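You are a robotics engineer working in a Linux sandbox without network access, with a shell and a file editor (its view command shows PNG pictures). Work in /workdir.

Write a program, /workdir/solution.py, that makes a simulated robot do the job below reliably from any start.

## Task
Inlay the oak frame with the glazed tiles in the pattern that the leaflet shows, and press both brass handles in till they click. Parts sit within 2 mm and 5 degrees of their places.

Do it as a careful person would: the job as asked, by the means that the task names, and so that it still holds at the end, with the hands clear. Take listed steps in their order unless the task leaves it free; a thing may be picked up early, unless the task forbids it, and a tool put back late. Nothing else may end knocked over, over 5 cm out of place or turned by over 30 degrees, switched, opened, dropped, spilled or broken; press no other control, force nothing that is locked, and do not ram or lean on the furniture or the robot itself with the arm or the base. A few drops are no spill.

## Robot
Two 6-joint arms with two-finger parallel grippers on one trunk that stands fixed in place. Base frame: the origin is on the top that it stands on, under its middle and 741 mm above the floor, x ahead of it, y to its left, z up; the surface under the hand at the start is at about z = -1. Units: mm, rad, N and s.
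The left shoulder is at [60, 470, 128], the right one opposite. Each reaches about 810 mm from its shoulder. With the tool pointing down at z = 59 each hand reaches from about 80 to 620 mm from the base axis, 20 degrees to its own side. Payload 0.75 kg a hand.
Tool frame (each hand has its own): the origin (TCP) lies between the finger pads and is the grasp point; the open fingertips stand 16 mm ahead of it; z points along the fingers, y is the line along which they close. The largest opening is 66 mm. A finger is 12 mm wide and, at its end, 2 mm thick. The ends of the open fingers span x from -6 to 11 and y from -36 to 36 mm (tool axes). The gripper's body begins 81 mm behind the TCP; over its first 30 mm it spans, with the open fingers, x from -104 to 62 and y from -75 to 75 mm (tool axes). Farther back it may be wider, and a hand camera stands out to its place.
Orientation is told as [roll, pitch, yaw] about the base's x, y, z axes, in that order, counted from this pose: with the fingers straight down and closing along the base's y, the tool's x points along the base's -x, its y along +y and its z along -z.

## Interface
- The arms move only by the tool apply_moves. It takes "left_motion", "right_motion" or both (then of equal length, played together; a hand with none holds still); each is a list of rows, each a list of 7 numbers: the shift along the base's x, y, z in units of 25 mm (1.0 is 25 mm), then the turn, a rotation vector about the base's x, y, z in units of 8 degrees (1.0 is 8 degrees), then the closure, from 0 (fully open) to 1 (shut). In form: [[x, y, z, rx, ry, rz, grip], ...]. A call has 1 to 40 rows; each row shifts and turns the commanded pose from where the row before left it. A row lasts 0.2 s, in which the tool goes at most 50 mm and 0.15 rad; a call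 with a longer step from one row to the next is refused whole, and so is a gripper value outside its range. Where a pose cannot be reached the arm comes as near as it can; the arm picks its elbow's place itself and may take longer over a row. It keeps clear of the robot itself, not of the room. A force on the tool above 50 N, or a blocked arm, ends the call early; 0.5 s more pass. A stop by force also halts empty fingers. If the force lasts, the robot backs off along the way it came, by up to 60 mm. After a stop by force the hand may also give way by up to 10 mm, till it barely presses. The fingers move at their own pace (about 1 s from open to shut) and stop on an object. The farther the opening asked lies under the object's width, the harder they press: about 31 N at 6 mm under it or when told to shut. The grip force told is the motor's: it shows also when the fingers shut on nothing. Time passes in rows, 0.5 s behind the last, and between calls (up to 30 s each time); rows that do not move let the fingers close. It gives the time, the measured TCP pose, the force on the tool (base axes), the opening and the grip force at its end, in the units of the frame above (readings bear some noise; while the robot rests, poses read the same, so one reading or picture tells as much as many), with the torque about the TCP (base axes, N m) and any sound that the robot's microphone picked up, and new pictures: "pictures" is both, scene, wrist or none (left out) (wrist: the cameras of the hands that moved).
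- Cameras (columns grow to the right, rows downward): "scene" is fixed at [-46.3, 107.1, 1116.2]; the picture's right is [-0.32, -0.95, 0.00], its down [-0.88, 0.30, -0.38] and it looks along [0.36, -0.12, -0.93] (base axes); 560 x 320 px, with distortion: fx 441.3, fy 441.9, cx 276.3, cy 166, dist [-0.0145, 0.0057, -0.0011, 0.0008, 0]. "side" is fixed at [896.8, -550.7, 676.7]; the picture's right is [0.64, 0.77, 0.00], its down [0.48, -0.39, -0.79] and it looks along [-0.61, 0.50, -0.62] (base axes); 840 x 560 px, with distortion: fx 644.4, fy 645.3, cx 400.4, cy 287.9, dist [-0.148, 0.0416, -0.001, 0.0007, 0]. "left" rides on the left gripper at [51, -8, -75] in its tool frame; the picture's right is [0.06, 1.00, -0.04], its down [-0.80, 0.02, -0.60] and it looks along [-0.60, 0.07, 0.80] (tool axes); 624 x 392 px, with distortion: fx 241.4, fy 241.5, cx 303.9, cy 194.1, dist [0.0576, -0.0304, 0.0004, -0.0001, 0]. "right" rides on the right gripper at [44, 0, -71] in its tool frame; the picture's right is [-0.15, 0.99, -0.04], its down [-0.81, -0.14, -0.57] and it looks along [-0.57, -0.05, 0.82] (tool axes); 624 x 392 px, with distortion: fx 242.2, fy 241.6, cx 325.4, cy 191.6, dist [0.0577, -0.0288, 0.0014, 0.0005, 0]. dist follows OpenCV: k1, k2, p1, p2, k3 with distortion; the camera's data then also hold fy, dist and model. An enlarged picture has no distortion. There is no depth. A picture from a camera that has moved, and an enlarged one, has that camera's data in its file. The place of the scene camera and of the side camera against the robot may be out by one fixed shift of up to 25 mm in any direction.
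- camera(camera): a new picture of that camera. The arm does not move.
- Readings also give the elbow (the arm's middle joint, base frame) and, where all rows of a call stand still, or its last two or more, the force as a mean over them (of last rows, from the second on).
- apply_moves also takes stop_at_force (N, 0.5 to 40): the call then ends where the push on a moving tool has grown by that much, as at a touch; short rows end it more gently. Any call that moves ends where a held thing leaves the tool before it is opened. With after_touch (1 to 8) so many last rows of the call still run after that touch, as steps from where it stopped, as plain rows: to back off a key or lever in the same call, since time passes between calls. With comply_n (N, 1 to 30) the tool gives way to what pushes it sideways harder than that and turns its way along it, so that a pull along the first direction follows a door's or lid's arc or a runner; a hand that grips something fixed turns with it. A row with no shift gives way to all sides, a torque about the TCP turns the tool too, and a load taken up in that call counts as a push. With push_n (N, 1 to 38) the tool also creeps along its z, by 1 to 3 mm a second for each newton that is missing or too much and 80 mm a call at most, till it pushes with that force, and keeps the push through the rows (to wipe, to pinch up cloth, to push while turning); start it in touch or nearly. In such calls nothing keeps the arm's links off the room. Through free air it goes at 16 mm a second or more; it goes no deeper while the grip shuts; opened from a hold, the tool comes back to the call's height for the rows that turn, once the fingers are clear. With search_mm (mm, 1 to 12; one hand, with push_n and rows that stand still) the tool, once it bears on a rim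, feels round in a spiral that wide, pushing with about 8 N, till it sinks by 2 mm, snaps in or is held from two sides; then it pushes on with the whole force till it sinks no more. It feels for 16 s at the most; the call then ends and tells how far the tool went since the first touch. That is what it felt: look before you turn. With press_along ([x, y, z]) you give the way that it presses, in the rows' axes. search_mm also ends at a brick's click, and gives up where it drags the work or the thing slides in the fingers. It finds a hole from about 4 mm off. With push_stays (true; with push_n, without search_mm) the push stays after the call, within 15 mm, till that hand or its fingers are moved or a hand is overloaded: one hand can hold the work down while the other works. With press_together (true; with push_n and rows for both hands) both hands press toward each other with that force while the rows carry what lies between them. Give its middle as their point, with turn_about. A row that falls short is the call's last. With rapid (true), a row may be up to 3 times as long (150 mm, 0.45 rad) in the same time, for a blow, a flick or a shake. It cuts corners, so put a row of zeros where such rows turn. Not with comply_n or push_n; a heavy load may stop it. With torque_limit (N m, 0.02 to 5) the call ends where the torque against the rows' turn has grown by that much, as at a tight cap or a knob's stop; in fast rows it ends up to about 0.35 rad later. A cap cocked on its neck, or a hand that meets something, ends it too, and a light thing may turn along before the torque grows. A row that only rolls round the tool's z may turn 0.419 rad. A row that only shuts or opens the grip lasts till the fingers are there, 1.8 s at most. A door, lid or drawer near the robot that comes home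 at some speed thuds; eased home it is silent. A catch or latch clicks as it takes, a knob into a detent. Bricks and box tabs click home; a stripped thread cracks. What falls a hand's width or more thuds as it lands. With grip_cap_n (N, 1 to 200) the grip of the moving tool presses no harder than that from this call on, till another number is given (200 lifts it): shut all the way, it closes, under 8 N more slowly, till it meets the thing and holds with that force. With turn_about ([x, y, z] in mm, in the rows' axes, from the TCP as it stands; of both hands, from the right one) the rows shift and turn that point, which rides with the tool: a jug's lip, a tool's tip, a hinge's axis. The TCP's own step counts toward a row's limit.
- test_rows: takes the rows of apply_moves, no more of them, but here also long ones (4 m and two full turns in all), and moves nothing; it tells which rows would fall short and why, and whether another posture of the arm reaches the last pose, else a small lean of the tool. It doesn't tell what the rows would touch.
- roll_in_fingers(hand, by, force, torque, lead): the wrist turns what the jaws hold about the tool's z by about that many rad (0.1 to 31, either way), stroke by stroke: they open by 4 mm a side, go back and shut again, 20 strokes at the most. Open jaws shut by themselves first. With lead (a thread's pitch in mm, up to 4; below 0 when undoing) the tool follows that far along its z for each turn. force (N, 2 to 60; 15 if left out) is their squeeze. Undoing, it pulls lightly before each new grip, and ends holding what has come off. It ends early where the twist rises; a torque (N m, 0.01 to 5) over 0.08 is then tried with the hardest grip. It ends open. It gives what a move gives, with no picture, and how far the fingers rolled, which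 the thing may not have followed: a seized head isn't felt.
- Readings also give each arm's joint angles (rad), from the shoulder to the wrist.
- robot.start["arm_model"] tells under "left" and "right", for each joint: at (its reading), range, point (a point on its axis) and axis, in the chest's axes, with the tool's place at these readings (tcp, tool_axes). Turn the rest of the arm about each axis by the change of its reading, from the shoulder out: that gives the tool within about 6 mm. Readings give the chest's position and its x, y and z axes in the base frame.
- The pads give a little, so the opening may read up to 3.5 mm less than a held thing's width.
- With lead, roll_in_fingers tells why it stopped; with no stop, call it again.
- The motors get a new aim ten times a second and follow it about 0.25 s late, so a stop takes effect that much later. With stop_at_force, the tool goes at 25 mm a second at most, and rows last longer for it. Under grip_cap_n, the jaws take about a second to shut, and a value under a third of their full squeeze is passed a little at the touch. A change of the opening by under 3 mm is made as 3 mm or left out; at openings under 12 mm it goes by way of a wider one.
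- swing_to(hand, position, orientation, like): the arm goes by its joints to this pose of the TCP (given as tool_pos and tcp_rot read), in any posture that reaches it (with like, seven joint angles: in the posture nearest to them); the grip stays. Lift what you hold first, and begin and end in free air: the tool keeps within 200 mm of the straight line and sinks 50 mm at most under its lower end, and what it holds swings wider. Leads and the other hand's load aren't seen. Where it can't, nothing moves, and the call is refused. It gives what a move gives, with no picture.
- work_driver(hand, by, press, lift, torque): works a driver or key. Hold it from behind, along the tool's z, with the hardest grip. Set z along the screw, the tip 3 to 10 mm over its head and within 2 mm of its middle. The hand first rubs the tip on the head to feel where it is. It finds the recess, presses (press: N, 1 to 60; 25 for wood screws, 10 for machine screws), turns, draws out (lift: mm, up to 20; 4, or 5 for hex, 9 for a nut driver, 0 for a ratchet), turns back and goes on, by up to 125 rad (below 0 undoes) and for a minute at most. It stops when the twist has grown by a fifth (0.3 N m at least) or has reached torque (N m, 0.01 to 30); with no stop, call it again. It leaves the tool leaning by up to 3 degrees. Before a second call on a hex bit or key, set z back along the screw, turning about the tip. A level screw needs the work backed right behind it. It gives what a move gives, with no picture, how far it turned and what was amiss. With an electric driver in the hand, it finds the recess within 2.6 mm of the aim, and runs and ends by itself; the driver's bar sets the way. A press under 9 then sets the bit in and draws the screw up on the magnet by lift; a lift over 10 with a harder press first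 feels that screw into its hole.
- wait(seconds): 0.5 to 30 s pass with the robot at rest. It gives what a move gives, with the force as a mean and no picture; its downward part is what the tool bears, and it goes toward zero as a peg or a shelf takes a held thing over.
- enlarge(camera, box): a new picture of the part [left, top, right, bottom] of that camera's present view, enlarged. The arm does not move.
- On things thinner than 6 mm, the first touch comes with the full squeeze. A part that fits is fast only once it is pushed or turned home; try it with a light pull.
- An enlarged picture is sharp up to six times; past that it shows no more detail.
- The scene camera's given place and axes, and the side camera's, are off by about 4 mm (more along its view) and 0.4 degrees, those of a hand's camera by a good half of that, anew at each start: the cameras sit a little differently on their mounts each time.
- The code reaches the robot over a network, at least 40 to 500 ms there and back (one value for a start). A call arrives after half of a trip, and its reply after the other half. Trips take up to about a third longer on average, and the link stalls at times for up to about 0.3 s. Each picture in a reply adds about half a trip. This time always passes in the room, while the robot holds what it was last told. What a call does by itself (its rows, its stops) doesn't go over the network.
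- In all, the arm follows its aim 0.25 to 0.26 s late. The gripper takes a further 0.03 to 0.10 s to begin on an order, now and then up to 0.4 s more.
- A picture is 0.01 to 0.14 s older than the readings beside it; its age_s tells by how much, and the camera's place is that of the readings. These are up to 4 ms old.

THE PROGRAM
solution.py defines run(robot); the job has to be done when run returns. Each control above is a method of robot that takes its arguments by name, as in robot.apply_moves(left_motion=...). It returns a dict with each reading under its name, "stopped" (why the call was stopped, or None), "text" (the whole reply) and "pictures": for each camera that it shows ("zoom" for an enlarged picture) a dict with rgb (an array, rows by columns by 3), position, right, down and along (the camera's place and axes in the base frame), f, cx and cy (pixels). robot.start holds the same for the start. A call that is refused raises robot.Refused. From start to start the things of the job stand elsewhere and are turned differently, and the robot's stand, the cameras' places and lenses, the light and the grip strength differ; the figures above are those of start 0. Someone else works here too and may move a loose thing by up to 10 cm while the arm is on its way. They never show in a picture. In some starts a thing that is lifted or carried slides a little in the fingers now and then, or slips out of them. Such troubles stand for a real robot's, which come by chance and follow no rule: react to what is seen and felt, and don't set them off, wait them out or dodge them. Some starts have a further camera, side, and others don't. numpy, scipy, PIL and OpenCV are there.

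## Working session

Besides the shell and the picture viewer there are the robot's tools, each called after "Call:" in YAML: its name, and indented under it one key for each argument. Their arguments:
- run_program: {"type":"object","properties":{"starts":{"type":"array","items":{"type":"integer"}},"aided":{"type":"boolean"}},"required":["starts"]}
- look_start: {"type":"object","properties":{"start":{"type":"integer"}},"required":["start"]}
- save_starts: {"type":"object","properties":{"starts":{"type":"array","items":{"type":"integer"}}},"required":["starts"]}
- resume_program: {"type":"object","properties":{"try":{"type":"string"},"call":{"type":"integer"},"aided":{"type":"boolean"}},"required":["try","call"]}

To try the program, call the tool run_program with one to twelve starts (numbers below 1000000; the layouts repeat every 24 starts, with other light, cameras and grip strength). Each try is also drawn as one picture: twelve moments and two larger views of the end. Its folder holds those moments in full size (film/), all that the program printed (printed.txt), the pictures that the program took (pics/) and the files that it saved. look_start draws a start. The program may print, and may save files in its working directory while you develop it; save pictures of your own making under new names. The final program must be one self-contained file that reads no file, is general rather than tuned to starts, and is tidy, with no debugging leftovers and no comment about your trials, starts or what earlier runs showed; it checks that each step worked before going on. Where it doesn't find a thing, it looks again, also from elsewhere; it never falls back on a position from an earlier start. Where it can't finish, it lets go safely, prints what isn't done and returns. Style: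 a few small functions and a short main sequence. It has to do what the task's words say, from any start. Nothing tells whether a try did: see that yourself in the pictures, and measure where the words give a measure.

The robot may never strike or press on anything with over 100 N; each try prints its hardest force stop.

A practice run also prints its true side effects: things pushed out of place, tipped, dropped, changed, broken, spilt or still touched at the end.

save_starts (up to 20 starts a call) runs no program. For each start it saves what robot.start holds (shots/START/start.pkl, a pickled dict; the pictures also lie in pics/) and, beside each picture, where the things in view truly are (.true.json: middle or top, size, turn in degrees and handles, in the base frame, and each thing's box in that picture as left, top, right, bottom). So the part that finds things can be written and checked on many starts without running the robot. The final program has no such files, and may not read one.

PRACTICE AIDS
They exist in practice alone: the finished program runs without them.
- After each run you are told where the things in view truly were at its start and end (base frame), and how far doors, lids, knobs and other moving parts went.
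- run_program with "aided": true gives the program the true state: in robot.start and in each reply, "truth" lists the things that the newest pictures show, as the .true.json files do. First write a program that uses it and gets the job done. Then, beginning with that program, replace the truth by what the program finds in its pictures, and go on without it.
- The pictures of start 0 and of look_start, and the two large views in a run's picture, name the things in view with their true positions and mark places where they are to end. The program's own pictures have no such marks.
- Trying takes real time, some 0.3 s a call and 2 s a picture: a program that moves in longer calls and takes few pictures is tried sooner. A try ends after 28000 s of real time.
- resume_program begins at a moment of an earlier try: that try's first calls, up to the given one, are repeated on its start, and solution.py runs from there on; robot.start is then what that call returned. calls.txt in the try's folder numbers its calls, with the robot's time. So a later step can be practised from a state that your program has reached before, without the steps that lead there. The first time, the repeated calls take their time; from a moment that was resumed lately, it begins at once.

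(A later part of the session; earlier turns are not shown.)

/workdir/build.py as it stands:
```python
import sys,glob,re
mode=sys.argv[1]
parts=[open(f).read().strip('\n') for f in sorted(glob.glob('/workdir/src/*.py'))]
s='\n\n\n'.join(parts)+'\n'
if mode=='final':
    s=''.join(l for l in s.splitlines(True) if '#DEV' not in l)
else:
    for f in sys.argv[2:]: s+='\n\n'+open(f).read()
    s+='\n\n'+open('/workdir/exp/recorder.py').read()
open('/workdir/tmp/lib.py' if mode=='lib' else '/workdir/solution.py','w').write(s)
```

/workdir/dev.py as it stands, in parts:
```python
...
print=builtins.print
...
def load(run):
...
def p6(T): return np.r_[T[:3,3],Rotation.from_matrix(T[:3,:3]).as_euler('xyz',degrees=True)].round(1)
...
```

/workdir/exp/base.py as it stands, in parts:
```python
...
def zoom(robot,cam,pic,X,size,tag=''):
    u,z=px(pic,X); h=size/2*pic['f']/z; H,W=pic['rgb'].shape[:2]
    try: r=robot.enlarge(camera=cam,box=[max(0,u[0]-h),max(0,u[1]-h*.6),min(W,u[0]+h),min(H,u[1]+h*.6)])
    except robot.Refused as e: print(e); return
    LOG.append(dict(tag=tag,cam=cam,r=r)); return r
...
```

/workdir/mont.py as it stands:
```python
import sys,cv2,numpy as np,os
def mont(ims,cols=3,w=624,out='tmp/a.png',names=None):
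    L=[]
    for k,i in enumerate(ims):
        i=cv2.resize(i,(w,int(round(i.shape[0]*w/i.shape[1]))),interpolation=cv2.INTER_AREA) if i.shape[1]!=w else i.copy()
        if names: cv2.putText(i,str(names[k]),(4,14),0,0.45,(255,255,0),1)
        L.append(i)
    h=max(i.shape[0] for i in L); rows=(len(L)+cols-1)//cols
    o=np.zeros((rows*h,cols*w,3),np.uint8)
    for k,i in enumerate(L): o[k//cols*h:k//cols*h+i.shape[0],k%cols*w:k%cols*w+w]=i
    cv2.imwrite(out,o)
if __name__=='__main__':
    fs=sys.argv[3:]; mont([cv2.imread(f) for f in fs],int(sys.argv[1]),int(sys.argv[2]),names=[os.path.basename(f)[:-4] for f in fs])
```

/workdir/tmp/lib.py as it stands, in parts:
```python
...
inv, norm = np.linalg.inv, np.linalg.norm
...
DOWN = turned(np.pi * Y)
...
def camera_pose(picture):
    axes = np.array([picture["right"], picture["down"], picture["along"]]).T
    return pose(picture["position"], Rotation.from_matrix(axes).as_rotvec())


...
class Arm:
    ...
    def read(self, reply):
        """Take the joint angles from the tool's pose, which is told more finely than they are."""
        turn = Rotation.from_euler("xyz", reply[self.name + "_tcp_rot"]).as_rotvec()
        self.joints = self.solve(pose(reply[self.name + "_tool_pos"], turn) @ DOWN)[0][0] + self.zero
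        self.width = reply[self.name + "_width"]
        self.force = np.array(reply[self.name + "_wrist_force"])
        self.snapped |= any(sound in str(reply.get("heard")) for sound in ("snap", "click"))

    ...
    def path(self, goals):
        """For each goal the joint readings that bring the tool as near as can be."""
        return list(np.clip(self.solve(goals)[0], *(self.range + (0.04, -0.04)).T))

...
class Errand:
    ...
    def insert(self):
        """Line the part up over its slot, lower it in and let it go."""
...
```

Call:
run_program:
  starts: [211,212,204,205,215,200,197,206,207,213]

```text
start 211: the program ran to its end; ended at 1597 s after 1428 calls; force stops 0; side effects: none; picture: runs/027_start211/film.png
truly, at the start (base frame, mm): red square tile middle [466.0, -469.0, 4.0], turned 58.0 degrees; red square tile middle [525.0, -254.0, -2.0], turned 87.0 degrees; yellow square tile middle [249.0, -236.0, 10.0], turned -128.0 degrees; yellow square tile middle [328.0, -184.0, 10.0], turned -47.0 degrees; teal square tile middle [373.0, 431.0, 10.0], turned 0.0 degrees; teal square tile middle [252.0, 423.0, 10.0], turned -57.0 degrees; teal square tile middle [215.0, 212.0, 10.0], turned -80.0 degrees; teal square tile middle [399.0, 299.0, 10.0], turned -106.0 degrees; white large triangle tile middle [357.0, 251.0, 10.0], turned 40.0 degrees; white large triangle tile middle [462.0, 445.0, 10.0], turned 180.0 degrees; white large triangle tile middle [72.0, -310.0, -2.0], turned -18.0 degrees; white large triangle tile middle [173.0, 361.0, -2.0], turned 13.0 degrees; yellow large triangle tile middle [352.0, -281.0, 10.0], turned -36.0 degrees; yellow large triangle tile middle [391.0, -391.0, 10.0], turned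 0.0 degrees; red small triangle tile middle [461.0, -170.0, 10.0], turned -93.0 degrees; red small triangle tile middle [489.0, 380.0, 10.0], turned -143.0 degrees
truly, at the end (base frame, mm): red square tile middle [311.0, -19.0, 20.0], turned 133.0 degrees; red square tile middle [314.0, 58.0, 20.0], turned 133.0 degrees; yellow square tile middle [350.0, 18.0, 20.0], turned -137.0 degrees; yellow square tile middle [274.0, 22.0, 20.0], turned -47.0 degrees; teal square tile middle [348.0, -58.0, 20.0], turned -47.0 degrees; teal square tile middle [272.0, -54.0, 20.0], turned -47.0 degrees; teal square tile middle [277.0, 97.0, 20.0], turned -47.0 degrees; teal square tile middle [352.0, 95.0, 20.0], turned -137.0 degrees; white large triangle tile middle [253.0, -16.0, 20.0], turned -92.0 degrees; white large triangle tile middle [256.0, 60.0, 20.0], turned -91.0 degrees; white large triangle tile middle [369.0, -21.0, 20.0], turned 87.0 degrees; white large triangle tile middle [372.0, 56.0, 20.0], turned 88.0 degrees; yellow large triangle tile middle [308.0, -77.0, 20.0], turned -2.0 degrees; yellow large triangle tile middle [315.0, 115.0, 20.0], turned 178.0 degrees; red small triangle tile middle [249.0, -76.0, 20.0], turned -2.0 degrees; red small triangle tile middle [375.0, 114.0, 20.0], turned 179.0 degrees
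Home: red square at [-38.   0.]
Home: red square at [38.  0.]
Home: yellow square at [ 0. 38.]
Trying again: the right arm was stopped: stopped in row 7 (right hand): the held thing left the tool; the commanded pose is now the measured one
Home: yellow square at [  0. -38.]
Home: teal square at [76. 38.]
Home: teal square at [ 76. -38.]
Home: teal square at [-76.  38.]
Home: teal square at [-76. -38.]
Home: white large triangle at [ 38. -58.]
Home: white large triangle at [38. 58.]
Home: white large triangle at [-38.  58.]
Trying again: the right arm was stopped: out of reach
Home: white large triangle at [-38. -58.]
Home: yellow large triangle at [-96.   0.]
Home: yellow large triangle at [96.  0.]
Home: red small triangle at [104.  66.]
Home: red small triangle at [104. -66.]
Home: red small triangle at [-104.   66.]
Home: red small triangle at [-104.  -66.]
Home: brass handle at [133.   0.], with a click
Home: brass handle at [-133.    0.], with a click
All tiles are laid and both handles are in.

start 212: the program ran to its end; ended at 3234 s after 1774 calls; force stops 0; side effects: none; picture: runs/027_start212/film.png
truly, at the start (base frame, mm): red square tile middle [425.0, -288.0, 10.0], turned 77.0 degrees; red square tile middle [330.0, 446.0, 10.0], turned -114.0 degrees; yellow square tile middle [312.0, -350.0, 10.0], turned 71.0 degrees; yellow square tile middle [238.0, 276.0, 10.0], turned 56.0 degrees; teal square tile middle [149.0, -229.0, 4.0], turned 65.0 degrees; teal square tile middle [45.0, 287.0, -2.0], turned 140.0 degrees; teal square tile middle [302.0, -185.0, 10.0], turned -39.0 degrees; teal square tile middle [498.0, 429.0, 8.0], turned 160.0 degrees; white large triangle tile middle [378.0, 240.0, 10.0], turned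 -92.0 degrees; white large triangle tile middle [344.0, 362.0, 10.0], turned 177.0 degrees; white large triangle tile middle [56.0, -278.0, -2.0], turned 172.0 degrees; white large triangle tile middle [147.0, 315.0, -2.0], turned -2.0 degrees; yellow large triangle tile middle [462.0, -384.0, 10.0], turned -174.0 degrees; yellow large triangle tile middle [334.0, -263.0, 10.0], turned 164.0 degrees; red small triangle tile middle [394.0, -151.0, 10.0], turned -72.0 degrees; red small triangle tile middle [430.0, 510.0, 7.0], turned -108.0 degrees
truly, at the end (base frame, mm): red square tile middle [293.0, 7.0, 20.0], turned 134.0 degrees; red square tile middle [294.0, 84.0, 20.0], turned -136.0 degrees; yellow square tile middle [332.0, 44.0, 20.0], turned 44.0 degrees; yellow square tile middle [255.0, 46.0, 20.0], turned 44.0 degrees; teal square tile middle [254.0, -30.0, 20.0], turned 43.0 degrees; teal square tile middle [257.0, 121.0, 20.0], turned -136.0 degrees; teal square tile middle [330.0, -31.0, 20.0], turned -46.0 degrees; teal square tile middle [332.0, 120.0, 20.0], turned 134.0 degrees; white large triangle tile middle [236.0, 85.0, 20.0], turned -91.0 degrees; white large triangle tile middle [351.0, 82.0, 20.0], turned 89.0 degrees; white large triangle tile middle [351.0, 6.0, 20.0], turned 89.0 degrees; white large triangle tile middle [235.0, 9.0, 20.0], turned -90.0 degrees; yellow large triangle tile middle [296.0, 142.0, 20.0], turned 179.0 degrees; yellow large triangle tile middle [291.0, -51.0, 20.0], turned -1.0 degrees; red small triangle tile middle [232.0, -50.0, 20.0], turned -1.0 degrees; red small triangle tile middle [355.0, 141.0, 20.0], turned 178.0 degrees
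Home: red square at [-38.   0.]
Home: red square at [38.  0.]
Home: yellow square at [ 0. 38.]
Home: yellow square at [  0. -38.]
Home: teal square at [-76.  38.]
Home: teal square at [-76. -38.]
Home: teal square at [ 76. -38.]
Home: teal square at [76. 38.]
Trying again: the left arm was stopped: stopped in row 6 (left hand): the held thing left the tool; the commanded pose is now the measured one
Home: white large triangle at [38. 58.]
Home: white large triangle at [-38.  58.]
Home: white large triangle at [ 38. -58.]
Trying again: a large triangle is not where it was seen
Trying again: the right arm was stopped: out of reach
Trying again: the right arm was stopped: out of reach
Trying again: the right arm was stopped: out of reach
Trying again: the right arm was stopped: out of reach
Trying again: the right arm was stopped: out of reach
Trying again: the right arm was stopped: out of reach
Home: white large triangle at [-38. -58.]
Home: yellow large triangle at [-96.   0.]
Trying again: the large triangle was lost from sight
Home: yellow large triangle at [96.  0.]
Home: red small triangle at [-104.   66.]
Home: red small triangle at [-104.  -66.]
Home: red small triangle at [104.  66.]
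Home: red small triangle at [104. -66.]
Home: brass handle at [133.   0.], with a click
Home: brass handle at [-133.    0.], with a click
All tiles are laid and both handles are in.

start 204: the program ran to its end; ended at 1770 s after 1393 calls; force stops 0; side effects: none; picture: runs/027_start204/film.png
truly, at the start (base frame, mm): red square tile middle [305.0, -312.0, 11.0], turned 3.0 degrees; red square tile middle [322.0, -425.0, 7.0], turned 98.0 degrees; yellow square tile middle [351.0, -168.0, 11.0], turned 27.0 degrees; yellow square tile middle [383.0, -371.0, 11.0], turned -102.0 degrees; teal square tile middle [289.0, 422.0, 11.0], turned 133.0 degrees; teal square tile middle [225.0, 359.0, 11.0], turned -4.0 degrees; teal square tile middle [481.0, 501.0, 9.0], turned 49.0 degrees; teal square tile middle [368.0, 406.0, 11.0], turned 13.0 degrees; white large triangle tile middle [483.0, -268.0, 11.0], turned 116.0 degrees; white large triangle tile middle [465.0, -394.0, 11.0], turned -83.0 degrees; white large triangle tile middle [131.0, -309.0, -1.0], turned -121.0 degrees; white large triangle tile middle [137.0, 281.0, -1.0], turned -166.0 degrees; yellow large triangle tile middle [465.0, 420.0, 11.0], turned 14.0 degrees; yellow large triangle tile middle [345.0, 240.0, 11.0], turned -11.0 degrees; red small triangle tile middle [477.0, -135.0, 11.0], turned 48.0 degrees; red small triangle tile middle [321.0, 507.0, 8.0], turned 173.0 degrees
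truly, at the end (base frame, mm): red square tile middle [299.0, 4.0, 21.0], turned 45.0 degrees; red square tile middle [299.0, 80.0, 21.0], turned 135.0 degrees; yellow square tile middle [337.0, 42.0, 21.0], turned 45.0 degrees; yellow square tile middle [261.0, 43.0, 21.0], turned -45.0 degrees; teal square tile middle [337.0, -34.0, 21.0], turned 135.0 degrees; teal square tile middle [261.0, 118.0, 21.0], turned -45.0 degrees; teal square tile middle [338.0, 118.0, 21.0], turned -45.0 degrees; teal square tile middle [261.0, -34.0, 21.0], turned -45.0 degrees; white large triangle tile middle [242.0, 80.0, 21.0], turned -90.0 degrees; white large triangle tile middle [242.0, 4.0, 21.0], turned -90.0 degrees; white large triangle tile middle [356.0, 4.0, 21.0], turned 90.0 degrees; white large triangle tile middle [357.0, 80.0, 21.0], turned 90.0 degrees; yellow large triangle tile middle [299.0, -54.0, 21.0], turned -1.0 degrees; yellow large triangle tile middle [299.0, 138.0, 21.0], turned 180.0 degrees; red small triangle tile middle [358.0, -55.0, 21.0], turned 89.0 degrees; red small triangle tile middle [358.0, 138.0, 21.0], turned -179.0 degrees
Home: red square at [-38.   0.]
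Home: red square at [38.  0.]
Home: yellow square at [ 0. 38.]
Home: yellow square at [  0. -38.]
Home: teal square at [76. 38.]
Home: teal square at [ 76. -38.]
Home: teal square at [-76.  38.]
Home: teal square at [-76. -38.]
Home: white large triangle at [-38.  58.]
Trying again: a large triangle is not where it was seen
Home: white large triangle at [ 38. -58.]
Home: white large triangle at [-38. -58.]
Home: white large triangle at [38. 58.]
Home: yellow large triangle at [96.  0.]
Home: yellow large triangle at [-96.   0.]
Home: red small triangle at [-104.   66.]
Home: red small triangle at [-104.  -66.]
Home: red small triangle at [104.  66.]
Home: red small triangle at [104. -66.]
Home: brass handle at [133.   0.], with a click
Home: brass handle at [-133.    0.], with a click
All tiles are laid and both handles are in.

start 205: the program ran to its end; ended at 1858 s after 1147 calls; force stops 0; side effects: none; picture: runs/027_start205/film.png
truly, at the start (base frame, mm): red square tile middle [208.0, 277.0, 18.0], turned -170.0 degrees; red square tile middle [357.0, 438.0, 18.0], turned -77.0 degrees; yellow square tile middle [335.0, 536.0, 15.0], turned 18.0 degrees; yellow square tile middle [261.0, -365.0, 18.0], turned -130.0 degrees; teal square tile middle [343.0, -134.0, 18.0], turned 13.0 degrees; teal square tile middle [189.0, 363.0, 15.0], turned 19.0 degrees; teal square tile middle [375.0, -246.0, 18.0], turned -117.0 degrees; teal square tile middle [360.0, -326.0, 18.0], turned -147.0 degrees; white large triangle tile middle [496.0, -433.0, 6.0], turned -147.0 degrees; white large triangle tile middle [487.0, 384.0, 18.0], turned -125.0 degrees; white large triangle tile middle [108.0, -167.0, 6.0], turned -84.0 degrees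; white large triangle tile middle [238.0, 484.0, 18.0], turned 177.0 degrees; yellow large triangle tile middle [532.0, -247.0, 9.0], turned -136.0 degrees; yellow large triangle tile middle [355.0, 271.0, 18.0], turned -83.0 degrees; red small triangle tile middle [403.0, -109.0, 18.0], turned 33.0 degrees; red small triangle tile middle [389.0, 370.0, 18.0], turned -161.0 degrees
truly, at the end (base frame, mm): red square tile middle [311.0, 114.0, 28.0], turned 136.0 degrees; red square tile middle [312.0, 38.0, 28.0], turned -134.0 degrees; yellow square tile middle [274.0, 75.0, 28.0], turned -44.0 degrees; yellow square tile middle [351.0, 76.0, 28.0], turned -134.0 degrees; teal square tile middle [276.0, -1.0, 28.0], turned -45.0 degrees; teal square tile middle [273.0, 152.0, 28.0], turned 136.0 degrees; teal square tile middle [351.0, 0.0, 28.0], turned -134.0 degrees; teal square tile middle [349.0, 152.0, 28.0], turned 46.0 degrees; white large triangle tile middle [254.0, 38.0, 28.0], turned -89.0 degrees; white large triangle tile middle [370.0, 114.0, 28.0], turned 91.0 degrees; white large triangle tile middle [371.0, 39.0, 28.0], turned 91.0 degrees; white large triangle tile middle [253.0, 113.0, 28.0], turned -89.0 degrees; yellow large triangle tile middle [313.0, -21.0, 28.0], turned 1.0 degrees; yellow large triangle tile middle [312.0, 172.0, 28.0], turned -179.0 degrees; red small triangle tile middle [254.0, -22.0, 28.0], turned 0.0 degrees; red small triangle tile middle [252.0, 171.0, 28.0], turned -89.0 degrees
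Home: red square at [38.  0.]
Home: red square at [-38.   0.]
Home: yellow square at [ 0. 38.]
Home: yellow square at [  0. -38.]
Home: teal square at [76. 38.]
Home: teal square at [-76.  38.]
Home: teal square at [-76. -38.]
Home: teal square at [ 76. -38.]
Home: white large triangle at [-38.  58.]
Home: white large triangle at [ 38. -58.]
Home: white large triangle at [-38. -58.]
Home: white large triangle at [38. 58.]
Home: yellow large triangle at [96.  0.]
Home: yellow large triangle at [-96.   0.]
Home: red small triangle at [-104.   66.]
Home: red small triangle at [104. -66.]
Home: red small triangle at [104.  66.]
Home: red small triangle at [-104.  -66.]
Home: brass handle at [133.   0.], with a click
Home: brass handle at [-133.    0.], with a click
All tiles are laid and both handles are in.

start 215: the program ran to its end; ended at 2152 s after 1362 calls; force stops 0; side effects: none; picture: runs/027_start215/film.png
truly, at the start (base frame, mm): red square tile middle [421.0, -468.0, 8.0], turned 151.0 degrees; red square tile middle [520.0, -337.0, 0.0], turned -158.0 degrees; yellow square tile middle [229.0, -305.0, 12.0], turned -17.0 degrees; yellow square tile middle [292.0, 307.0, 12.0], turned -140.0 degrees; teal square tile middle [334.0, 395.0, 12.0], turned 133.0 degrees; teal square tile middle [354.0, -193.0, 12.0], turned 101.0 degrees; teal square tile middle [226.0, 215.0, 12.0], turned -164.0 degrees; teal square tile middle [393.0, 304.0, 12.0], turned -59.0 degrees; white large triangle tile middle [369.0, 198.0, 12.0], turned 89.0 degrees; white large triangle tile middle [444.0, -351.0, 12.0], turned -89.0 degrees; white large triangle tile middle [141.0, -300.0, 0.0], turned -151.0 degrees; white large triangle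 tile middle [227.0, 358.0, 12.0], turned 113.0 degrees; yellow large triangle tile middle [324.0, -306.0, 12.0], turned 57.0 degrees; yellow large triangle tile middle [468.0, 302.0, 12.0], turned 108.0 degrees; red small triangle tile middle [443.0, -164.0, 12.0], turned -161.0 degrees; red small triangle tile middle [207.0, 471.0, 9.0], turned -135.0 degrees
truly, at the end (base frame, mm): red square tile middle [311.0, -33.0, 22.0], turned -138.0 degrees; red square tile middle [314.0, 43.0, 22.0], turned -138.0 degrees; yellow square tile middle [273.0, 7.0, 22.0], turned -48.0 degrees; yellow square tile middle [350.0, 4.0, 22.0], turned -138.0 degrees; teal square tile middle [345.0, -73.0, 22.0], turned 132.0 degrees; teal square tile middle [270.0, -69.0, 22.0], turned 132.0 degrees; teal square tile middle [279.0, 83.0, 22.0], turned -138.0 degrees; teal square tile middle [354.0, 78.0, 22.0], turned -48.0 degrees; white large triangle tile middle [372.0, 40.0, 22.0], turned 87.0 degrees; white large triangle tile middle [252.0, -31.0, 22.0], turned -93.0 degrees; white large triangle tile middle [369.0, -35.0, 22.0], turned 87.0 degrees; white large triangle tile middle [256.0, 45.0, 22.0], turned -93.0 degrees; yellow large triangle tile middle [306.0, -91.0, 22.0], turned -3.0 degrees; yellow large triangle tile middle [318.0, 102.0, 22.0], turned 177.0 degrees; red small triangle tile middle [248.0, -89.0, 22.0], turned -3.0 degrees; red small triangle tile middle [377.0, 99.0, 22.0], turned 177.0 degrees
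Home: red square at [-38.   0.]
Home: red square at [38.  0.]
Home: yellow square at [ 0. 38.]
Home: yellow square at [  0. -38.]
Home: teal square at [76. 38.]
Home: teal square at [-76.  38.]
Home: teal square at [ 76. -38.]
Home: teal square at [-76. -38.]
Home: white large triangle at [ 38. -58.]
Home: white large triangle at [-38.  58.]
Home: white large triangle at [38. 58.]
Home: white large triangle at [-38. -58.]
Home: yellow large triangle at [96.  0.]
Trying again: a large triangle is not where it was seen
Home: yellow large triangle at [-96.   0.]
Home: red small triangle at [-104.  -66.]
Home: red small triangle at [104.  66.]
Home: red small triangle at [-104.   66.]
Trying again: the left arm was stopped: out of reach
Home: red small triangle at [104. -66.]
Trying again: the handle was not gripped well
Trying again: the handle was not gripped well
Home: brass handle at [-133.    0.], with a click
Home: brass handle at [133.   0.], with a click
All tiles are laid and both handles are in.

start 200: the program ran to its end; ended at 1463 s after 1189 calls; force stops 0; side effects: none; picture: runs/027_start200/film.png
truly, at the start (base frame, mm): red square tile middle [306.0, -329.0, 11.0], turned -125.0 degrees; red square tile middle [491.0, -483.0, -1.0], turned 120.0 degrees; yellow square tile middle [239.0, 245.0, 11.0], turned 151.0 degrees; yellow square tile middle [332.0, 448.0, 11.0], turned -97.0 degrees; teal square tile middle [224.0, -242.0, 11.0], turned -53.0 degrees; teal square tile middle [189.0, 344.0, 5.0], turned 148.0 degrees; teal square tile middle [366.0, -161.0, 11.0], turned -174.0 degrees; teal square tile middle [431.0, 435.0, 11.0], turned -157.0 degrees; white large triangle tile middle [515.0, -290.0,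 -1.0], turned 120.0 degrees; white large triangle tile middle [516.0, 336.0, 11.0], turned -69.0 degrees; white large triangle tile middle [217.0, -343.0, 11.0], turned -129.0 degrees; white large triangle tile middle [372.0, 231.0, 11.0], turned -151.0 degrees; yellow large triangle tile middle [393.0, -369.0, 11.0], turned 64.0 degrees; yellow large triangle tile middle [253.0, 417.0, 11.0], turned -100.0 degrees; red small triangle tile middle [431.0, -158.0, 11.0], turned 124.0 degrees; red small triangle tile middle [521.0, 415.0, 11.0], turned -151.0 degrees
truly, at the end (base frame, mm): red square tile middle [316.0, 73.0, 21.0], turned -138.0 degrees; red square tile middle [312.0, -3.0, 21.0], turned 132.0 degrees; yellow square tile middle [276.0, 36.0, 21.0], turned -138.0 degrees; yellow square tile middle [352.0, 32.0, 21.0], turned -138.0 degrees; teal square tile middle [272.0, -38.0, 21.0], turned -48.0 degrees; teal square tile middle [280.0, 113.0, 21.0], turned 132.0 degrees; teal square tile middle [347.0, -43.0, 21.0], turned -138.0 degrees; teal square tile middle [356.0, 109.0, 21.0], turned 132.0 degrees; white large triangle tile middle [369.0, -6.0, 21.0], turned 86.0 degrees; white large triangle tile middle [258.0, 76.0, 21.0], turned -93.0 degrees; white large triangle tile middle [254.0, 1.0, 21.0], turned -93.0 degrees; white large triangle tile middle [373.0, 70.0, 21.0], turned 86.0 degrees; yellow large triangle tile middle [308.0, -61.0, 21.0], turned -4.0 degrees; yellow large triangle tile middle [319.0, 131.0, 21.0], turned 176.0 degrees; red small triangle tile middle [367.0, -65.0, 21.0], turned 87.0 degrees; red small triangle tile middle [261.0, 135.0, 21.0], turned -93.0 degrees
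Home: red square at [-38.   0.]
Home: red square at [38.  0.]
Home: yellow square at [ 0. 38.]
Trying again: the left arm was stopped: stopped in row 14 (left hand): the held thing left the tool; the commanded pose is now the measured one
Home: yellow square at [  0. -38.]
Home: teal square at [-76.  38.]
Home: teal square at [-76. -38.]
Home: teal square at [76. 38.]
Home: teal square at [ 76. -38.]
Trying again: the left arm was stopped: stopped in row 7 (left hand): the held thing left the tool; the commanded pose is now the measured one
Home: white large triangle at [ 38. -58.]
Home: white large triangle at [38. 58.]
Home: white large triangle at [-38.  58.]
Home: white large triangle at [-38. -58.]
Home: yellow large triangle at [-96.   0.]
Home: yellow large triangle at [96.  0.]
Home: red small triangle at [-104.  -66.]
Home: red small triangle at [104. -66.]
Home: red small triangle at [104.  66.]
Home: red small triangle at [-104.   66.]
Home: brass handle at [-133.    0.], with a click
Home: brass handle at [133.   0.], with a click
All tiles are laid and both handles are in.

start 197: the program ran to its end; ended at 1338 s after 1225 calls; force stops 0; side effects: none; picture: runs/027_start197/film.png
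truly, at the start (base frame, mm): red square tile middle [321.0, 430.0, 18.0], turned 96.0 degrees; red square tile middle [374.0, -428.0, 18.0], turned -2.0 degrees; yellow square tile middle [419.0, 398.0, 18.0], turned 151.0 degrees; yellow square tile middle [358.0, -190.0, 18.0], turned -162.0 degrees; teal square tile middle [246.0, -317.0, 18.0], turned 103.0 degrees; teal square tile middle [172.0, 236.0, 13.0], turned -64.0 degrees; teal square tile middle [237.0, 234.0, 18.0], turned -177.0 degrees; teal square tile middle [479.0, -269.0, 18.0], turned -33.0 degrees; white large triangle tile middle [317.0, 225.0, 18.0], turned 89.0 degrees; white large triangle tile middle [480.0, -401.0, 18.0], turned 102.0 degrees; white large triangle tile middle [306.0, -426.0, 18.0], turned -38.0 degrees; white large triangle tile middle [438.0, 308.0, 18.0], turned 41.0 degrees; yellow large triangle tile middle [230.0, 425.0, 18.0], turned -6.0 degrees; yellow large triangle tile middle [356.0, -300.0, 18.0], turned -150.0 degrees; red small triangle tile middle [499.0, -137.0, 18.0], turned 170.0 degrees; red small triangle tile middle [450.0, 464.0, 18.0], turned 84.0 degrees
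truly, at the end (base frame, mm): red square tile middle [319.0, 48.0, 28.0], turned 49.0 degrees; red square tile middle [324.0, -26.0, 28.0], turned 49.0 degrees; yellow square tile middle [283.0, 9.0, 28.0], turned 49.0 degrees; yellow square tile middle [359.0, 13.0, 28.0], turned -131.0 degrees; teal square tile middle [363.0, -62.0, 28.0], turned 49.0 degrees; teal square tile middle [279.0, 85.0, 28.0], turned -40.0 degrees; teal square tile middle [354.0, 90.0, 28.0], turned -132.0 degrees; teal square tile middle [289.0, -67.0, 28.0], turned -41.0 degrees; white large triangle tile middle [377.0, 53.0, 28.0], turned 94.0 degrees; white large triangle tile middle [267.0, -30.0, 28.0], turned -87.0 degrees; white large triangle tile middle [382.0, -23.0, 28.0], turned 94.0 degrees; white large triangle tile middle [261.0, 46.0, 28.0], turned -86.0 degrees; yellow large triangle tile middle [315.0, 107.0, 28.0], turned -176.0 degrees; yellow large triangle tile middle [327.0, -85.0, 28.0], turned 4.0 degrees; red small triangle tile middle [387.0, -82.0, 28.0], turned 93.0 degrees; red small triangle tile middle [374.0, 112.0, 28.0], turned -175.0 degrees
Home: red square at [38.  0.]
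Home: red square at [-38.   0.]
Home: yellow square at [ 0. 38.]
Home: yellow square at [  0. -38.]
Home: teal square at [-76.  38.]
Home: teal square at [76. 38.]
Home: teal square at [ 76. -38.]
Home: teal square at [-76. -38.]
Home: white large triangle at [38. 58.]
Home: white large triangle at [-38.  58.]
Home: white large triangle at [ 38. -58.]
Home: white large triangle at [-38. -58.]
Home: yellow large triangle at [-96.   0.]
Trying again: a large triangle is not where it was seen
Home: yellow large triangle at [96.  0.]
Home: red small triangle at [-104.   66.]
Home: red small triangle at [104.  66.]
Home: red small triangle at [104. -66.]
Home: red small triangle at [-104.  -66.]
Home: brass handle at [133.   0.], with a click
Trying again: the handle was not gripped well
Home: brass handle at [-133.    0.], with a click
All tiles are laid and both handles are in.

start 206: the program ran to its end; ended at 1176 s after 1164 calls; force stops 0; side effects: none; picture: runs/027_start206/film.png
truly, at the start (base frame, mm): red square tile middle [413.0, -444.0, 9.0], turned 1.0 degrees; red square tile middle [505.0, -305.0, 10.0], turned 0.0 degrees; yellow square tile middle [252.0, 217.0, 12.0], turned -21.0 degrees; yellow square tile middle [357.0, -180.0, 12.0], turned 29.0 degrees; teal square tile middle [201.0, -306.0, 12.0], turned -143.0 degrees; teal square tile middle [181.0, 295.0, 0.0], turned 92.0 degrees; teal square tile middle [451.0, 432.0, 12.0], turned -42.0 degrees; teal square tile middle [350.0, 294.0, 12.0], turned -151.0 degrees; white large triangle tile middle [456.0, -373.0, 12.0], turned 173.0 degrees; white large triangle tile middle [489.0, 286.0, 12.0], turned 151.0 degrees; white large triangle tile middle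 [71.0, -271.0, 0.0], turned -163.0 degrees; white large triangle tile middle [363.0, -286.0, 12.0], turned 166.0 degrees; yellow large triangle tile middle [338.0, 220.0, 12.0], turned 43.0 degrees; yellow large triangle tile middle [249.0, 420.0, 12.0], turned -87.0 degrees; red small triangle tile middle [454.0, -173.0, 12.0], turned 158.0 degrees; red small triangle tile middle [486.0, 374.0, 12.0], turned -59.0 degrees
truly, at the end (base frame, mm): red square tile middle [313.0, -22.0, 22.0], turned 43.0 degrees; red square tile middle [316.0, 53.0, 22.0], turned 44.0 degrees; yellow square tile middle [276.0, 17.0, 22.0], turned -46.0 degrees; yellow square tile middle [353.0, 15.0, 22.0], turned 44.0 degrees; teal square tile middle [351.0, -60.0, 22.0], turned 134.0 degrees; teal square tile middle [278.0, 93.0, 22.0], turned 44.0 degrees; teal square tile middle [354.0, 92.0, 22.0], turned -46.0 degrees; teal square tile middle [275.0, -58.0, 22.0], turned -136.0 degrees; white large triangle tile middle [257.0, -21.0, 22.0], turned -91.0 degrees; white large triangle tile middle [373.0, 53.0, 22.0], turned 89.0 degrees; white large triangle tile middle [373.0, -24.0, 22.0], turned 89.0 degrees; white large triangle tile middle [258.0, 55.0, 22.0], turned -91.0 degrees; yellow large triangle tile middle [318.0, 113.0, 22.0], turned 179.0 degrees; yellow large triangle tile middle [312.0, -80.0, 22.0], turned -1.0 degrees; red small triangle tile middle [372.0, -81.0, 22.0], turned 89.0 degrees; red small triangle tile middle [375.0, 111.0, 22.0], turned 179.0 degrees
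Home: red square at [-38.   0.]
Home: red square at [38.  0.]
Home: yellow square at [ 0. 38.]
Home: yellow square at [  0. -38.]
Home: teal square at [76. 38.]
Home: teal square at [ 76. -38.]
Home: teal square at [-76.  38.]
Home: teal square at [-76. -38.]
Home: white large triangle at [-38.  58.]
Home: white large triangle at [ 38. -58.]
Home: white large triangle at [38. 58.]
Home: white large triangle at [-38. -58.]
Home: yellow large triangle at [96.  0.]
Home: yellow large triangle at [-96.   0.]
Home: red small triangle at [104.  66.]
Home: red small triangle at [-104.  -66.]
Home: red small triangle at [104. -66.]
Home: red small triangle at [-104.   66.]
Home: brass handle at [133.   0.], with a click
Home: brass handle at [-133.    0.], with a click
All tiles are laid and both handles are in.

start 207: the program ran to its end; ended at 1276 s after 1163 calls; force stops 0; side effects: none; picture: runs/027_start207/film.png
truly, at the start (base frame, mm): red square tile middle [552.0, -400.0, 0.0], turned 30.0 degrees; red square tile middle [344.0, -509.0, 7.0], turned -37.0 degrees; yellow square tile middle [270.0, -333.0, 12.0], turned -175.0 degrees; yellow square tile middle [461.0, 385.0, 12.0], turned -45.0 degrees; teal square tile middle [337.0, 375.0, 12.0], turned -5.0 degrees; teal square tile middle [275.0, 304.0, 12.0], turned -139.0 degrees; teal square tile middle [340.0, -243.0, 12.0], turned 16.0 degrees; teal square tile middle [366.0, 221.0, 12.0], turned 25.0 degrees; white large triangle tile middle [308.0, 164.0, 12.0], turned 127.0 degrees; white large triangle tile middle [502.0, 216.0, 12.0], turned -178.0 degrees; white large triangle tile middle [273.0, -418.0, 12.0], turned 162.0 degrees; white large triangle tile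 middle [174.0, 205.0, 0.0], turned 178.0 degrees; yellow large triangle tile middle [465.0, -508.0, 3.0], turned -142.0 degrees; yellow large triangle tile middle [358.0, -318.0, 12.0], turned -139.0 degrees; red small triangle tile middle [438.0, -229.0, 12.0], turned 29.0 degrees; red small triangle tile middle [314.0, 404.0, 12.0], turned -67.0 degrees
truly, at the end (base frame, mm): red square tile middle [321.0, -72.0, 22.0], turned 45.0 degrees; red square tile middle [320.0, 5.0, 22.0], turned 45.0 degrees; yellow square tile middle [359.0, -34.0, 22.0], turned 136.0 degrees; yellow square tile middle [283.0, -34.0, 22.0], turned -45.0 degrees; teal square tile middle [359.0, -109.0, 22.0], turned 135.0 degrees; teal square tile middle [358.0, 42.0, 22.0], turned -135.0 degrees; teal square tile middle [284.0, -110.0, 22.0], turned 45.0 degrees; teal square tile middle [283.0, 42.0, 22.0], turned -45.0 degrees; white large triangle tile middle [379.0, 5.0, 22.0], turned 90.0 degrees; white large triangle tile middle [263.0, -71.0, 22.0], turned -89.0 degrees; white large triangle tile middle [379.0, -72.0, 22.0], turned 91.0 degrees; white large triangle tile middle [263.0, 4.0, 22.0], turned -89.0 degrees; yellow large triangle tile middle [320.0, 62.0, 22.0], turned -179.0 degrees; yellow large triangle tile middle [321.0, -129.0, 22.0], turned 1.0 degrees; red small triangle tile middle [380.0, -130.0, 22.0], turned 91.0 degrees; red small triangle tile middle [261.0, 64.0, 22.0], turned -90.0 degrees
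Home: red square at [-38.   0.]
Home: red square at [38.  0.]
Home: yellow square at [ 0. 38.]
Home: yellow square at [  0. -38.]
Home: teal square at [-76.  38.]
Home: teal square at [76. 38.]
Home: teal square at [ 76. -38.]
Home: teal square at [-76. -38.]
Home: white large triangle at [ 38. -58.]
Home: white large triangle at [38. 58.]
Home: white large triangle at [-38.  58.]
Home: white large triangle at [-38. -58.]
Home: yellow large triangle at [-96.   0.]
Home: yellow large triangle at [96.  0.]
Home: red small triangle at [-104.   66.]
Home: red small triangle at [-104.  -66.]
Home: red small triangle at [104. -66.]
Home: red small triangle at [104.  66.]
Home: brass handle at [133.   0.], with a click
Home: brass handle at [-133.    0.], with a click
All tiles are laid and both handles are in.

start 213: the program ran to its end; ended at 1287 s after 1239 calls; force stops 0; side effects: none; picture: runs/027_start213/film.png
truly, at the start (base frame, mm): red square tile middle [391.0, -494.0, 3.0], turned -24.0 degrees; red square tile middle [306.0, -452.0, 9.0], turned 164.0 degrees; yellow square tile middle [227.0, 226.0, 15.0], turned -156.0 degrees; yellow square tile middle [291.0, -382.0, 15.0], turned 148.0 degrees; teal square tile middle [319.0, 428.0, 15.0], turned 72.0 degrees; teal square tile middle [106.0, 300.0, 3.0], turned -2.0 degrees; teal square tile middle [330.0, 311.0, 15.0], turned 138.0 degrees; teal square tile middle [308.0, -205.0, 15.0], turned 151.0 degrees; white large triangle tile middle [425.0, -273.0, 15.0], turned -53.0 degrees; white large triangle tile middle [430.0, 370.0, 15.0], turned 116.0 degrees; white large triangle tile middle [323.0, 215.0, 15.0], turned 118.0 degrees; white large triangle tile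 middle [188.0, 392.0, 15.0], turned 1.0 degrees; yellow large triangle tile middle [498.0, -352.0, 9.0], turned -79.0 degrees; yellow large triangle tile middle [214.0, -355.0, 15.0], turned -99.0 degrees; red small triangle tile middle [391.0, -211.0, 15.0], turned -39.0 degrees; red small triangle tile middle [456.0, 465.0, 15.0], turned 115.0 degrees
truly, at the end (base frame, mm): red square tile middle [291.0, -14.0, 25.0], turned 45.0 degrees; red square tile middle [290.0, 63.0, 25.0], turned -134.0 degrees; yellow square tile middle [253.0, 23.0, 25.0], turned -134.0 degrees; yellow square tile middle [329.0, 25.0, 25.0], turned 135.0 degrees; teal square tile middle [254.0, -52.0, 25.0], turned 45.0 degrees; teal square tile middle [252.0, 100.0, 25.0], turned 47.0 degrees; teal square tile middle [328.0, 100.0, 25.0], turned 135.0 degrees; teal square tile middle [329.0, -51.0, 25.0], turned 136.0 degrees; white large triangle tile middle [233.0, -15.0, 25.0], turned -89.0 degrees; white large triangle tile middle [349.0, -15.0, 25.0], turned 91.0 degrees; white large triangle tile middle [349.0, 63.0, 25.0], turned 90.0 degrees; white large triangle tile middle [232.0, 63.0, 25.0], turned -90.0 degrees; yellow large triangle tile middle [289.0, 120.0, 25.0], turned -180.0 degrees; yellow large triangle tile middle [292.0, -72.0, 25.0], turned 1.0 degrees; red small triangle tile middle [233.0, -73.0, 25.0], turned 0.0 degrees; red small triangle tile middle [349.0, 121.0, 25.0], turned -180.0 degrees
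Home: red square at [-38.   0.]
Home: red square at [38.  0.]
Home: yellow square at [ 0. 38.]
Home: yellow square at [  0. -38.]
Trying again: the left arm was stopped: stopped in row 10 (left hand): the held thing left the tool; the commanded pose is now the measured one
Home: teal square at [76. 38.]
Home: teal square at [ 76. -38.]
Trying again: the left arm was stopped: stopped in row 9 (left hand): the held thing left the tool; the commanded pose is now the measured one
Home: teal square at [-76.  38.]
Home: teal square at [-76. -38.]
Home: white large triangle at [-38.  58.]
Home: white large triangle at [ 38. -58.]
Home: white large triangle at [-38. -58.]
Trying again: the left arm was stopped: out of reach
Home: white large triangle at [38. 58.]
Home: yellow large triangle at [-96.   0.]
Home: yellow large triangle at [96.  0.]
Home: red small triangle at [104.  66.]
Home: red small triangle at [104. -66.]
Home: red small triangle at [-104.  -66.]
Home: red small triangle at [-104.   66.]
Trying again: the left arm was stopped: stopped in row 6 (left hand): the held thing left the tool; the commanded pose is now the measured one
Home: brass handle at [133.   0.], with a click
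Home: brass handle at [-133.    0.], with a click
All tiles are laid and both handles are in.
```

```bash
cd /workdir; ls runs/027_start212 runs/027_start212/film; ls runs/027_start212/pics | sort -n | tail -4; cat > ends2.py <<'E'
import sys,glob,os,cv2,numpy as np
ims=[]
for d in sorted(glob.glob('/workdir/runs/%s_*'%sys.argv[1])):
    zs=sorted(glob.glob(d+'/pics/*zoom.png'),key=lambda f:int(os.path.basename(f).split('_')[0]))
    for f in zs[-2:]:
        im=cv2.resize(cv2.imread(f),(390,245),interpolation=cv2.INTER_AREA); cv2.putText(im,d.split('start')[1],(3,16),0,.6,(255,255,0),1); ims.append(im)
ims+=[0*ims[0]]*(-len(ims)%4)
cv2.imwrite('/workdir/tmp/a.png',np.vstack([np.hstack(ims[i:i+4]) for i in range(0,len(ims),4)]))
E
python3 ends2.py 027
```

```text
runs/027_start212:
calls.txt
film
film.png
pics
printed.txt
solution.py

runs/027_start212/film:
00_0s.png
01_61s.png
02_116s.png
03_270s.png
04_417s.png
05_645s.png
06_909s.png
07_1215s.png
08_1542s.png
09_2187s.png
10_2696s.png
11_3234s.png
1835_zoom.json
1835_zoom.png
1838_zoom.json
1838_zoom.png
```

View /workdir/tmp/a.png

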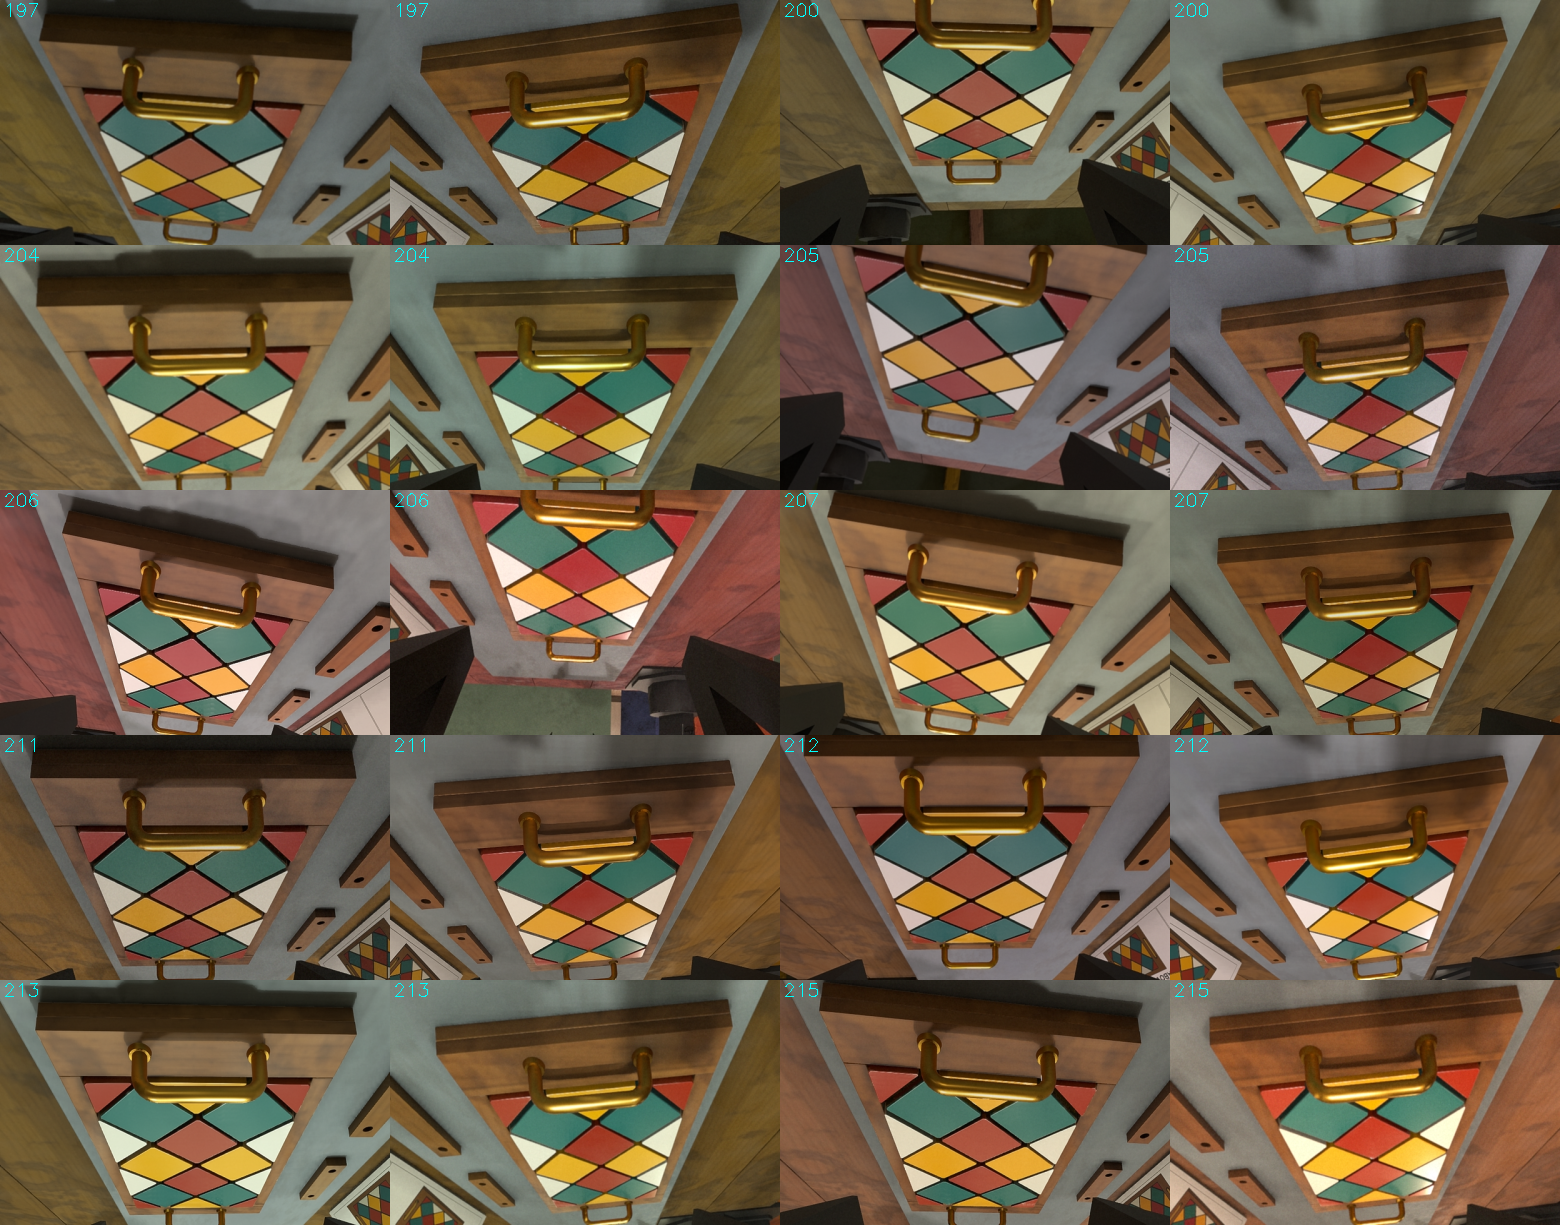

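```bash
cd /workdir && cat > tmp/q.py <<'E'
import sys,json; sys.path.insert(0,"/workdir")
from dev import *
d='/workdir/runs/027_start212/pics/'
fs=sorted(glob.glob(d+'*.json'),key=lambda f:int(os.path.basename(f).split('_')[0]))
print(json.load(open(fs[-1])))
right,down,along=[-0.15,0.99,-0.04],[-0.81,-0.14,-0.57],[-0.57,-0.05,0.82]
M=camera_pose(dict(position=[47,0,-73],right=[0,1,0],down=[-.81,0,-.58],along=[-.58,0,.81]))
for f in fs:
    j=json.load(open(f)); 
    if 'position' not in j: continue
    T=camera_pose(j)@inv(M)
    if T[0,3]<170 and -380<T[1,3]<-180 and T[2,3]<300: print(os.path.basename(f)[:-5],p6(T@DOWN).round())
E
OMP_NUM_THREADS=1 python3 tmp/q.py | cut -c1-300 | sed 's/\. / /g; s/  */ /g'
```

```text
{'position': [287.8, -263.1, 179.2], 'right': [-0.9706, 0.0932, 0.2218], 'down': [0.2279, 0.0602, 0.9718], 'along': [0.0772, 0.9939, -0.0796], 'f': 459.4, 'cx': 326.9, 'cy': 462.4, 'age_s': 0.024}
315_zoom [ 143 -239 87 5 0 67.]
318_zoom [ 138 -244 65 -7 -7 52.]
320_zoom [ 144 -244 38 -8 -5 52.]
326_zoom [ 148 -246 47 -8 -5 52.]
684_zoom [ 56 -285 78 6 -1 107.]
711_zoom [ 12 -313 78 6 -1 127.]
739_zoom [ 11 -313 80 4 0 87.]
748_zoom [ 34 -305 80 4 0 87.]
776_zoom [ 31 -296 81 2 1 47.]
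865_zoom [ 31 -299 83 5 0 97.]
949_zoom [ 30 -296 82 3 1 57.]
1038_zoom [ 31 -301 84 6 -1 107.]
1120_zoom [ 32 -298 83 4 1 67.]
1123_zoom [ 20 -303 59 4 -28 -22.]
1125_zoom [ 31 -304 34 4 -28 -22.]
1135_zoom [ 37 -306 48 4 -29 -22.]
```

```bash
cd /workdir && cut -c1-220 exp/e_probe.py | head -30; cat > tmp/q.py <<'E'
import pickle,glob
for f in sorted(glob.glob('/workdir/runs/01[5-9]*/rec.pkl')):
    if b'test_rows' not in open(f.replace('rec.pkl','calls.txt'),'rb').read(): continue
    st,rec,K=pickle.load(open(f,'rb')); T=[r for r in rec if r[0]=='test_rows']; print(f,len(T)); seen=set()
    for r in T:
        t=r[2]['text'] if isinstance(r[2],dict) else 'REFUSED '+r[2]
        key=''.join(c for c in t if c.isalpha())[-60:]
        if key not in seen and len(seen)<5: seen.add(key); print(list(r[2])[:12] if isinstance(r[2],dict) else '',len(list(r[1].values())[0]),repr(t[-520:]))
E
python3 tmp/q.py
```

```text
def run(robot):
    arms=[Arm(robot,'left'),Arm(robot,'right')]
    for a in arms: a.anchor(); a.park()
    a=arms[0]; a.opening=18; a.travel(pose((300,300,150))@DOWN,0); a.anchor(); T0=a.chain(a.aim); S=np.repeat([25,8*DEG],3)
    import re
    def probe(T,step):
        c=1-18/66; ch=between(T0,T)
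        rows=[(ch/4/S).tolist()+[c]]*4+[(np.r_[step,0,0,0]/S).tolist()+[c]]*36
        t=robot.test_rows(left_motion=rows)['text']; m=re.search(r'fall short: rows? (\d+)',t)
        return pose(step*((int(m.group(1)) if m else 41)-5))@T, 'body' in t
    for ax,yaw,leans in ((Y,-135,range(-70,71,10)),(X,-45,range(-60,61,20))):
        for lean in leans:
            T=pose((140,390,115))@yawed(yaw)@turned(lean*DEG*ax)@DOWN@pose(-TIP)
            T,ok=probe(T,-1.5*Z); T,ok2=probe(T,-.05*Z)
            print(ax,lean,ok,ok2,T[:3,3],'down in tool',-T[2,:3])
/workdir/runs/018_start24/rec.pkl 120
['stopped', 'text', 'left hand would fall short', 'truth', 'pictures'] 40 "left hand would fall short: row 24, 25, 26, 27, 28, 29, 30, 31, 32, 33, 34, 35, 36, 37, 38, 39, 40 (row 24: the arm would meet the robot's body; short by 5.0 mm and 0.0 rad; no clear posture reaches the last pose from here)"
['stopped', 'text', 'every row is in reach', 'truth', 'pictures'] 40 'every row is in reach'
['stopped', 'text', 'left hand would fall short', 'truth', 'pictures'] 40 "left hand would fall short: row 40 (row 40: the arm would meet the robot's body; short by 5.0 mm and 0.0 rad; no clear posture reaches the last pose from here; it does with the tool turned by [0.07, 0.244, 0.0] rad about the base axes)"
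/workdir/runs/019_start24/rec.pkl 44
['stopped', 'text', 'left hand would fall short', 'truth', 'pictures'] 40 "left hand would fall short: row 23, 24, 25, 26, 27, 28, 29, 30, 31, 32, 33, 34, 35, 36, 37, 38, 39, 40 (row 23: the arm would meet the robot's body; short by 4.0 mm and 0.0 rad; no clear posture reaches the last pose from here)"
```

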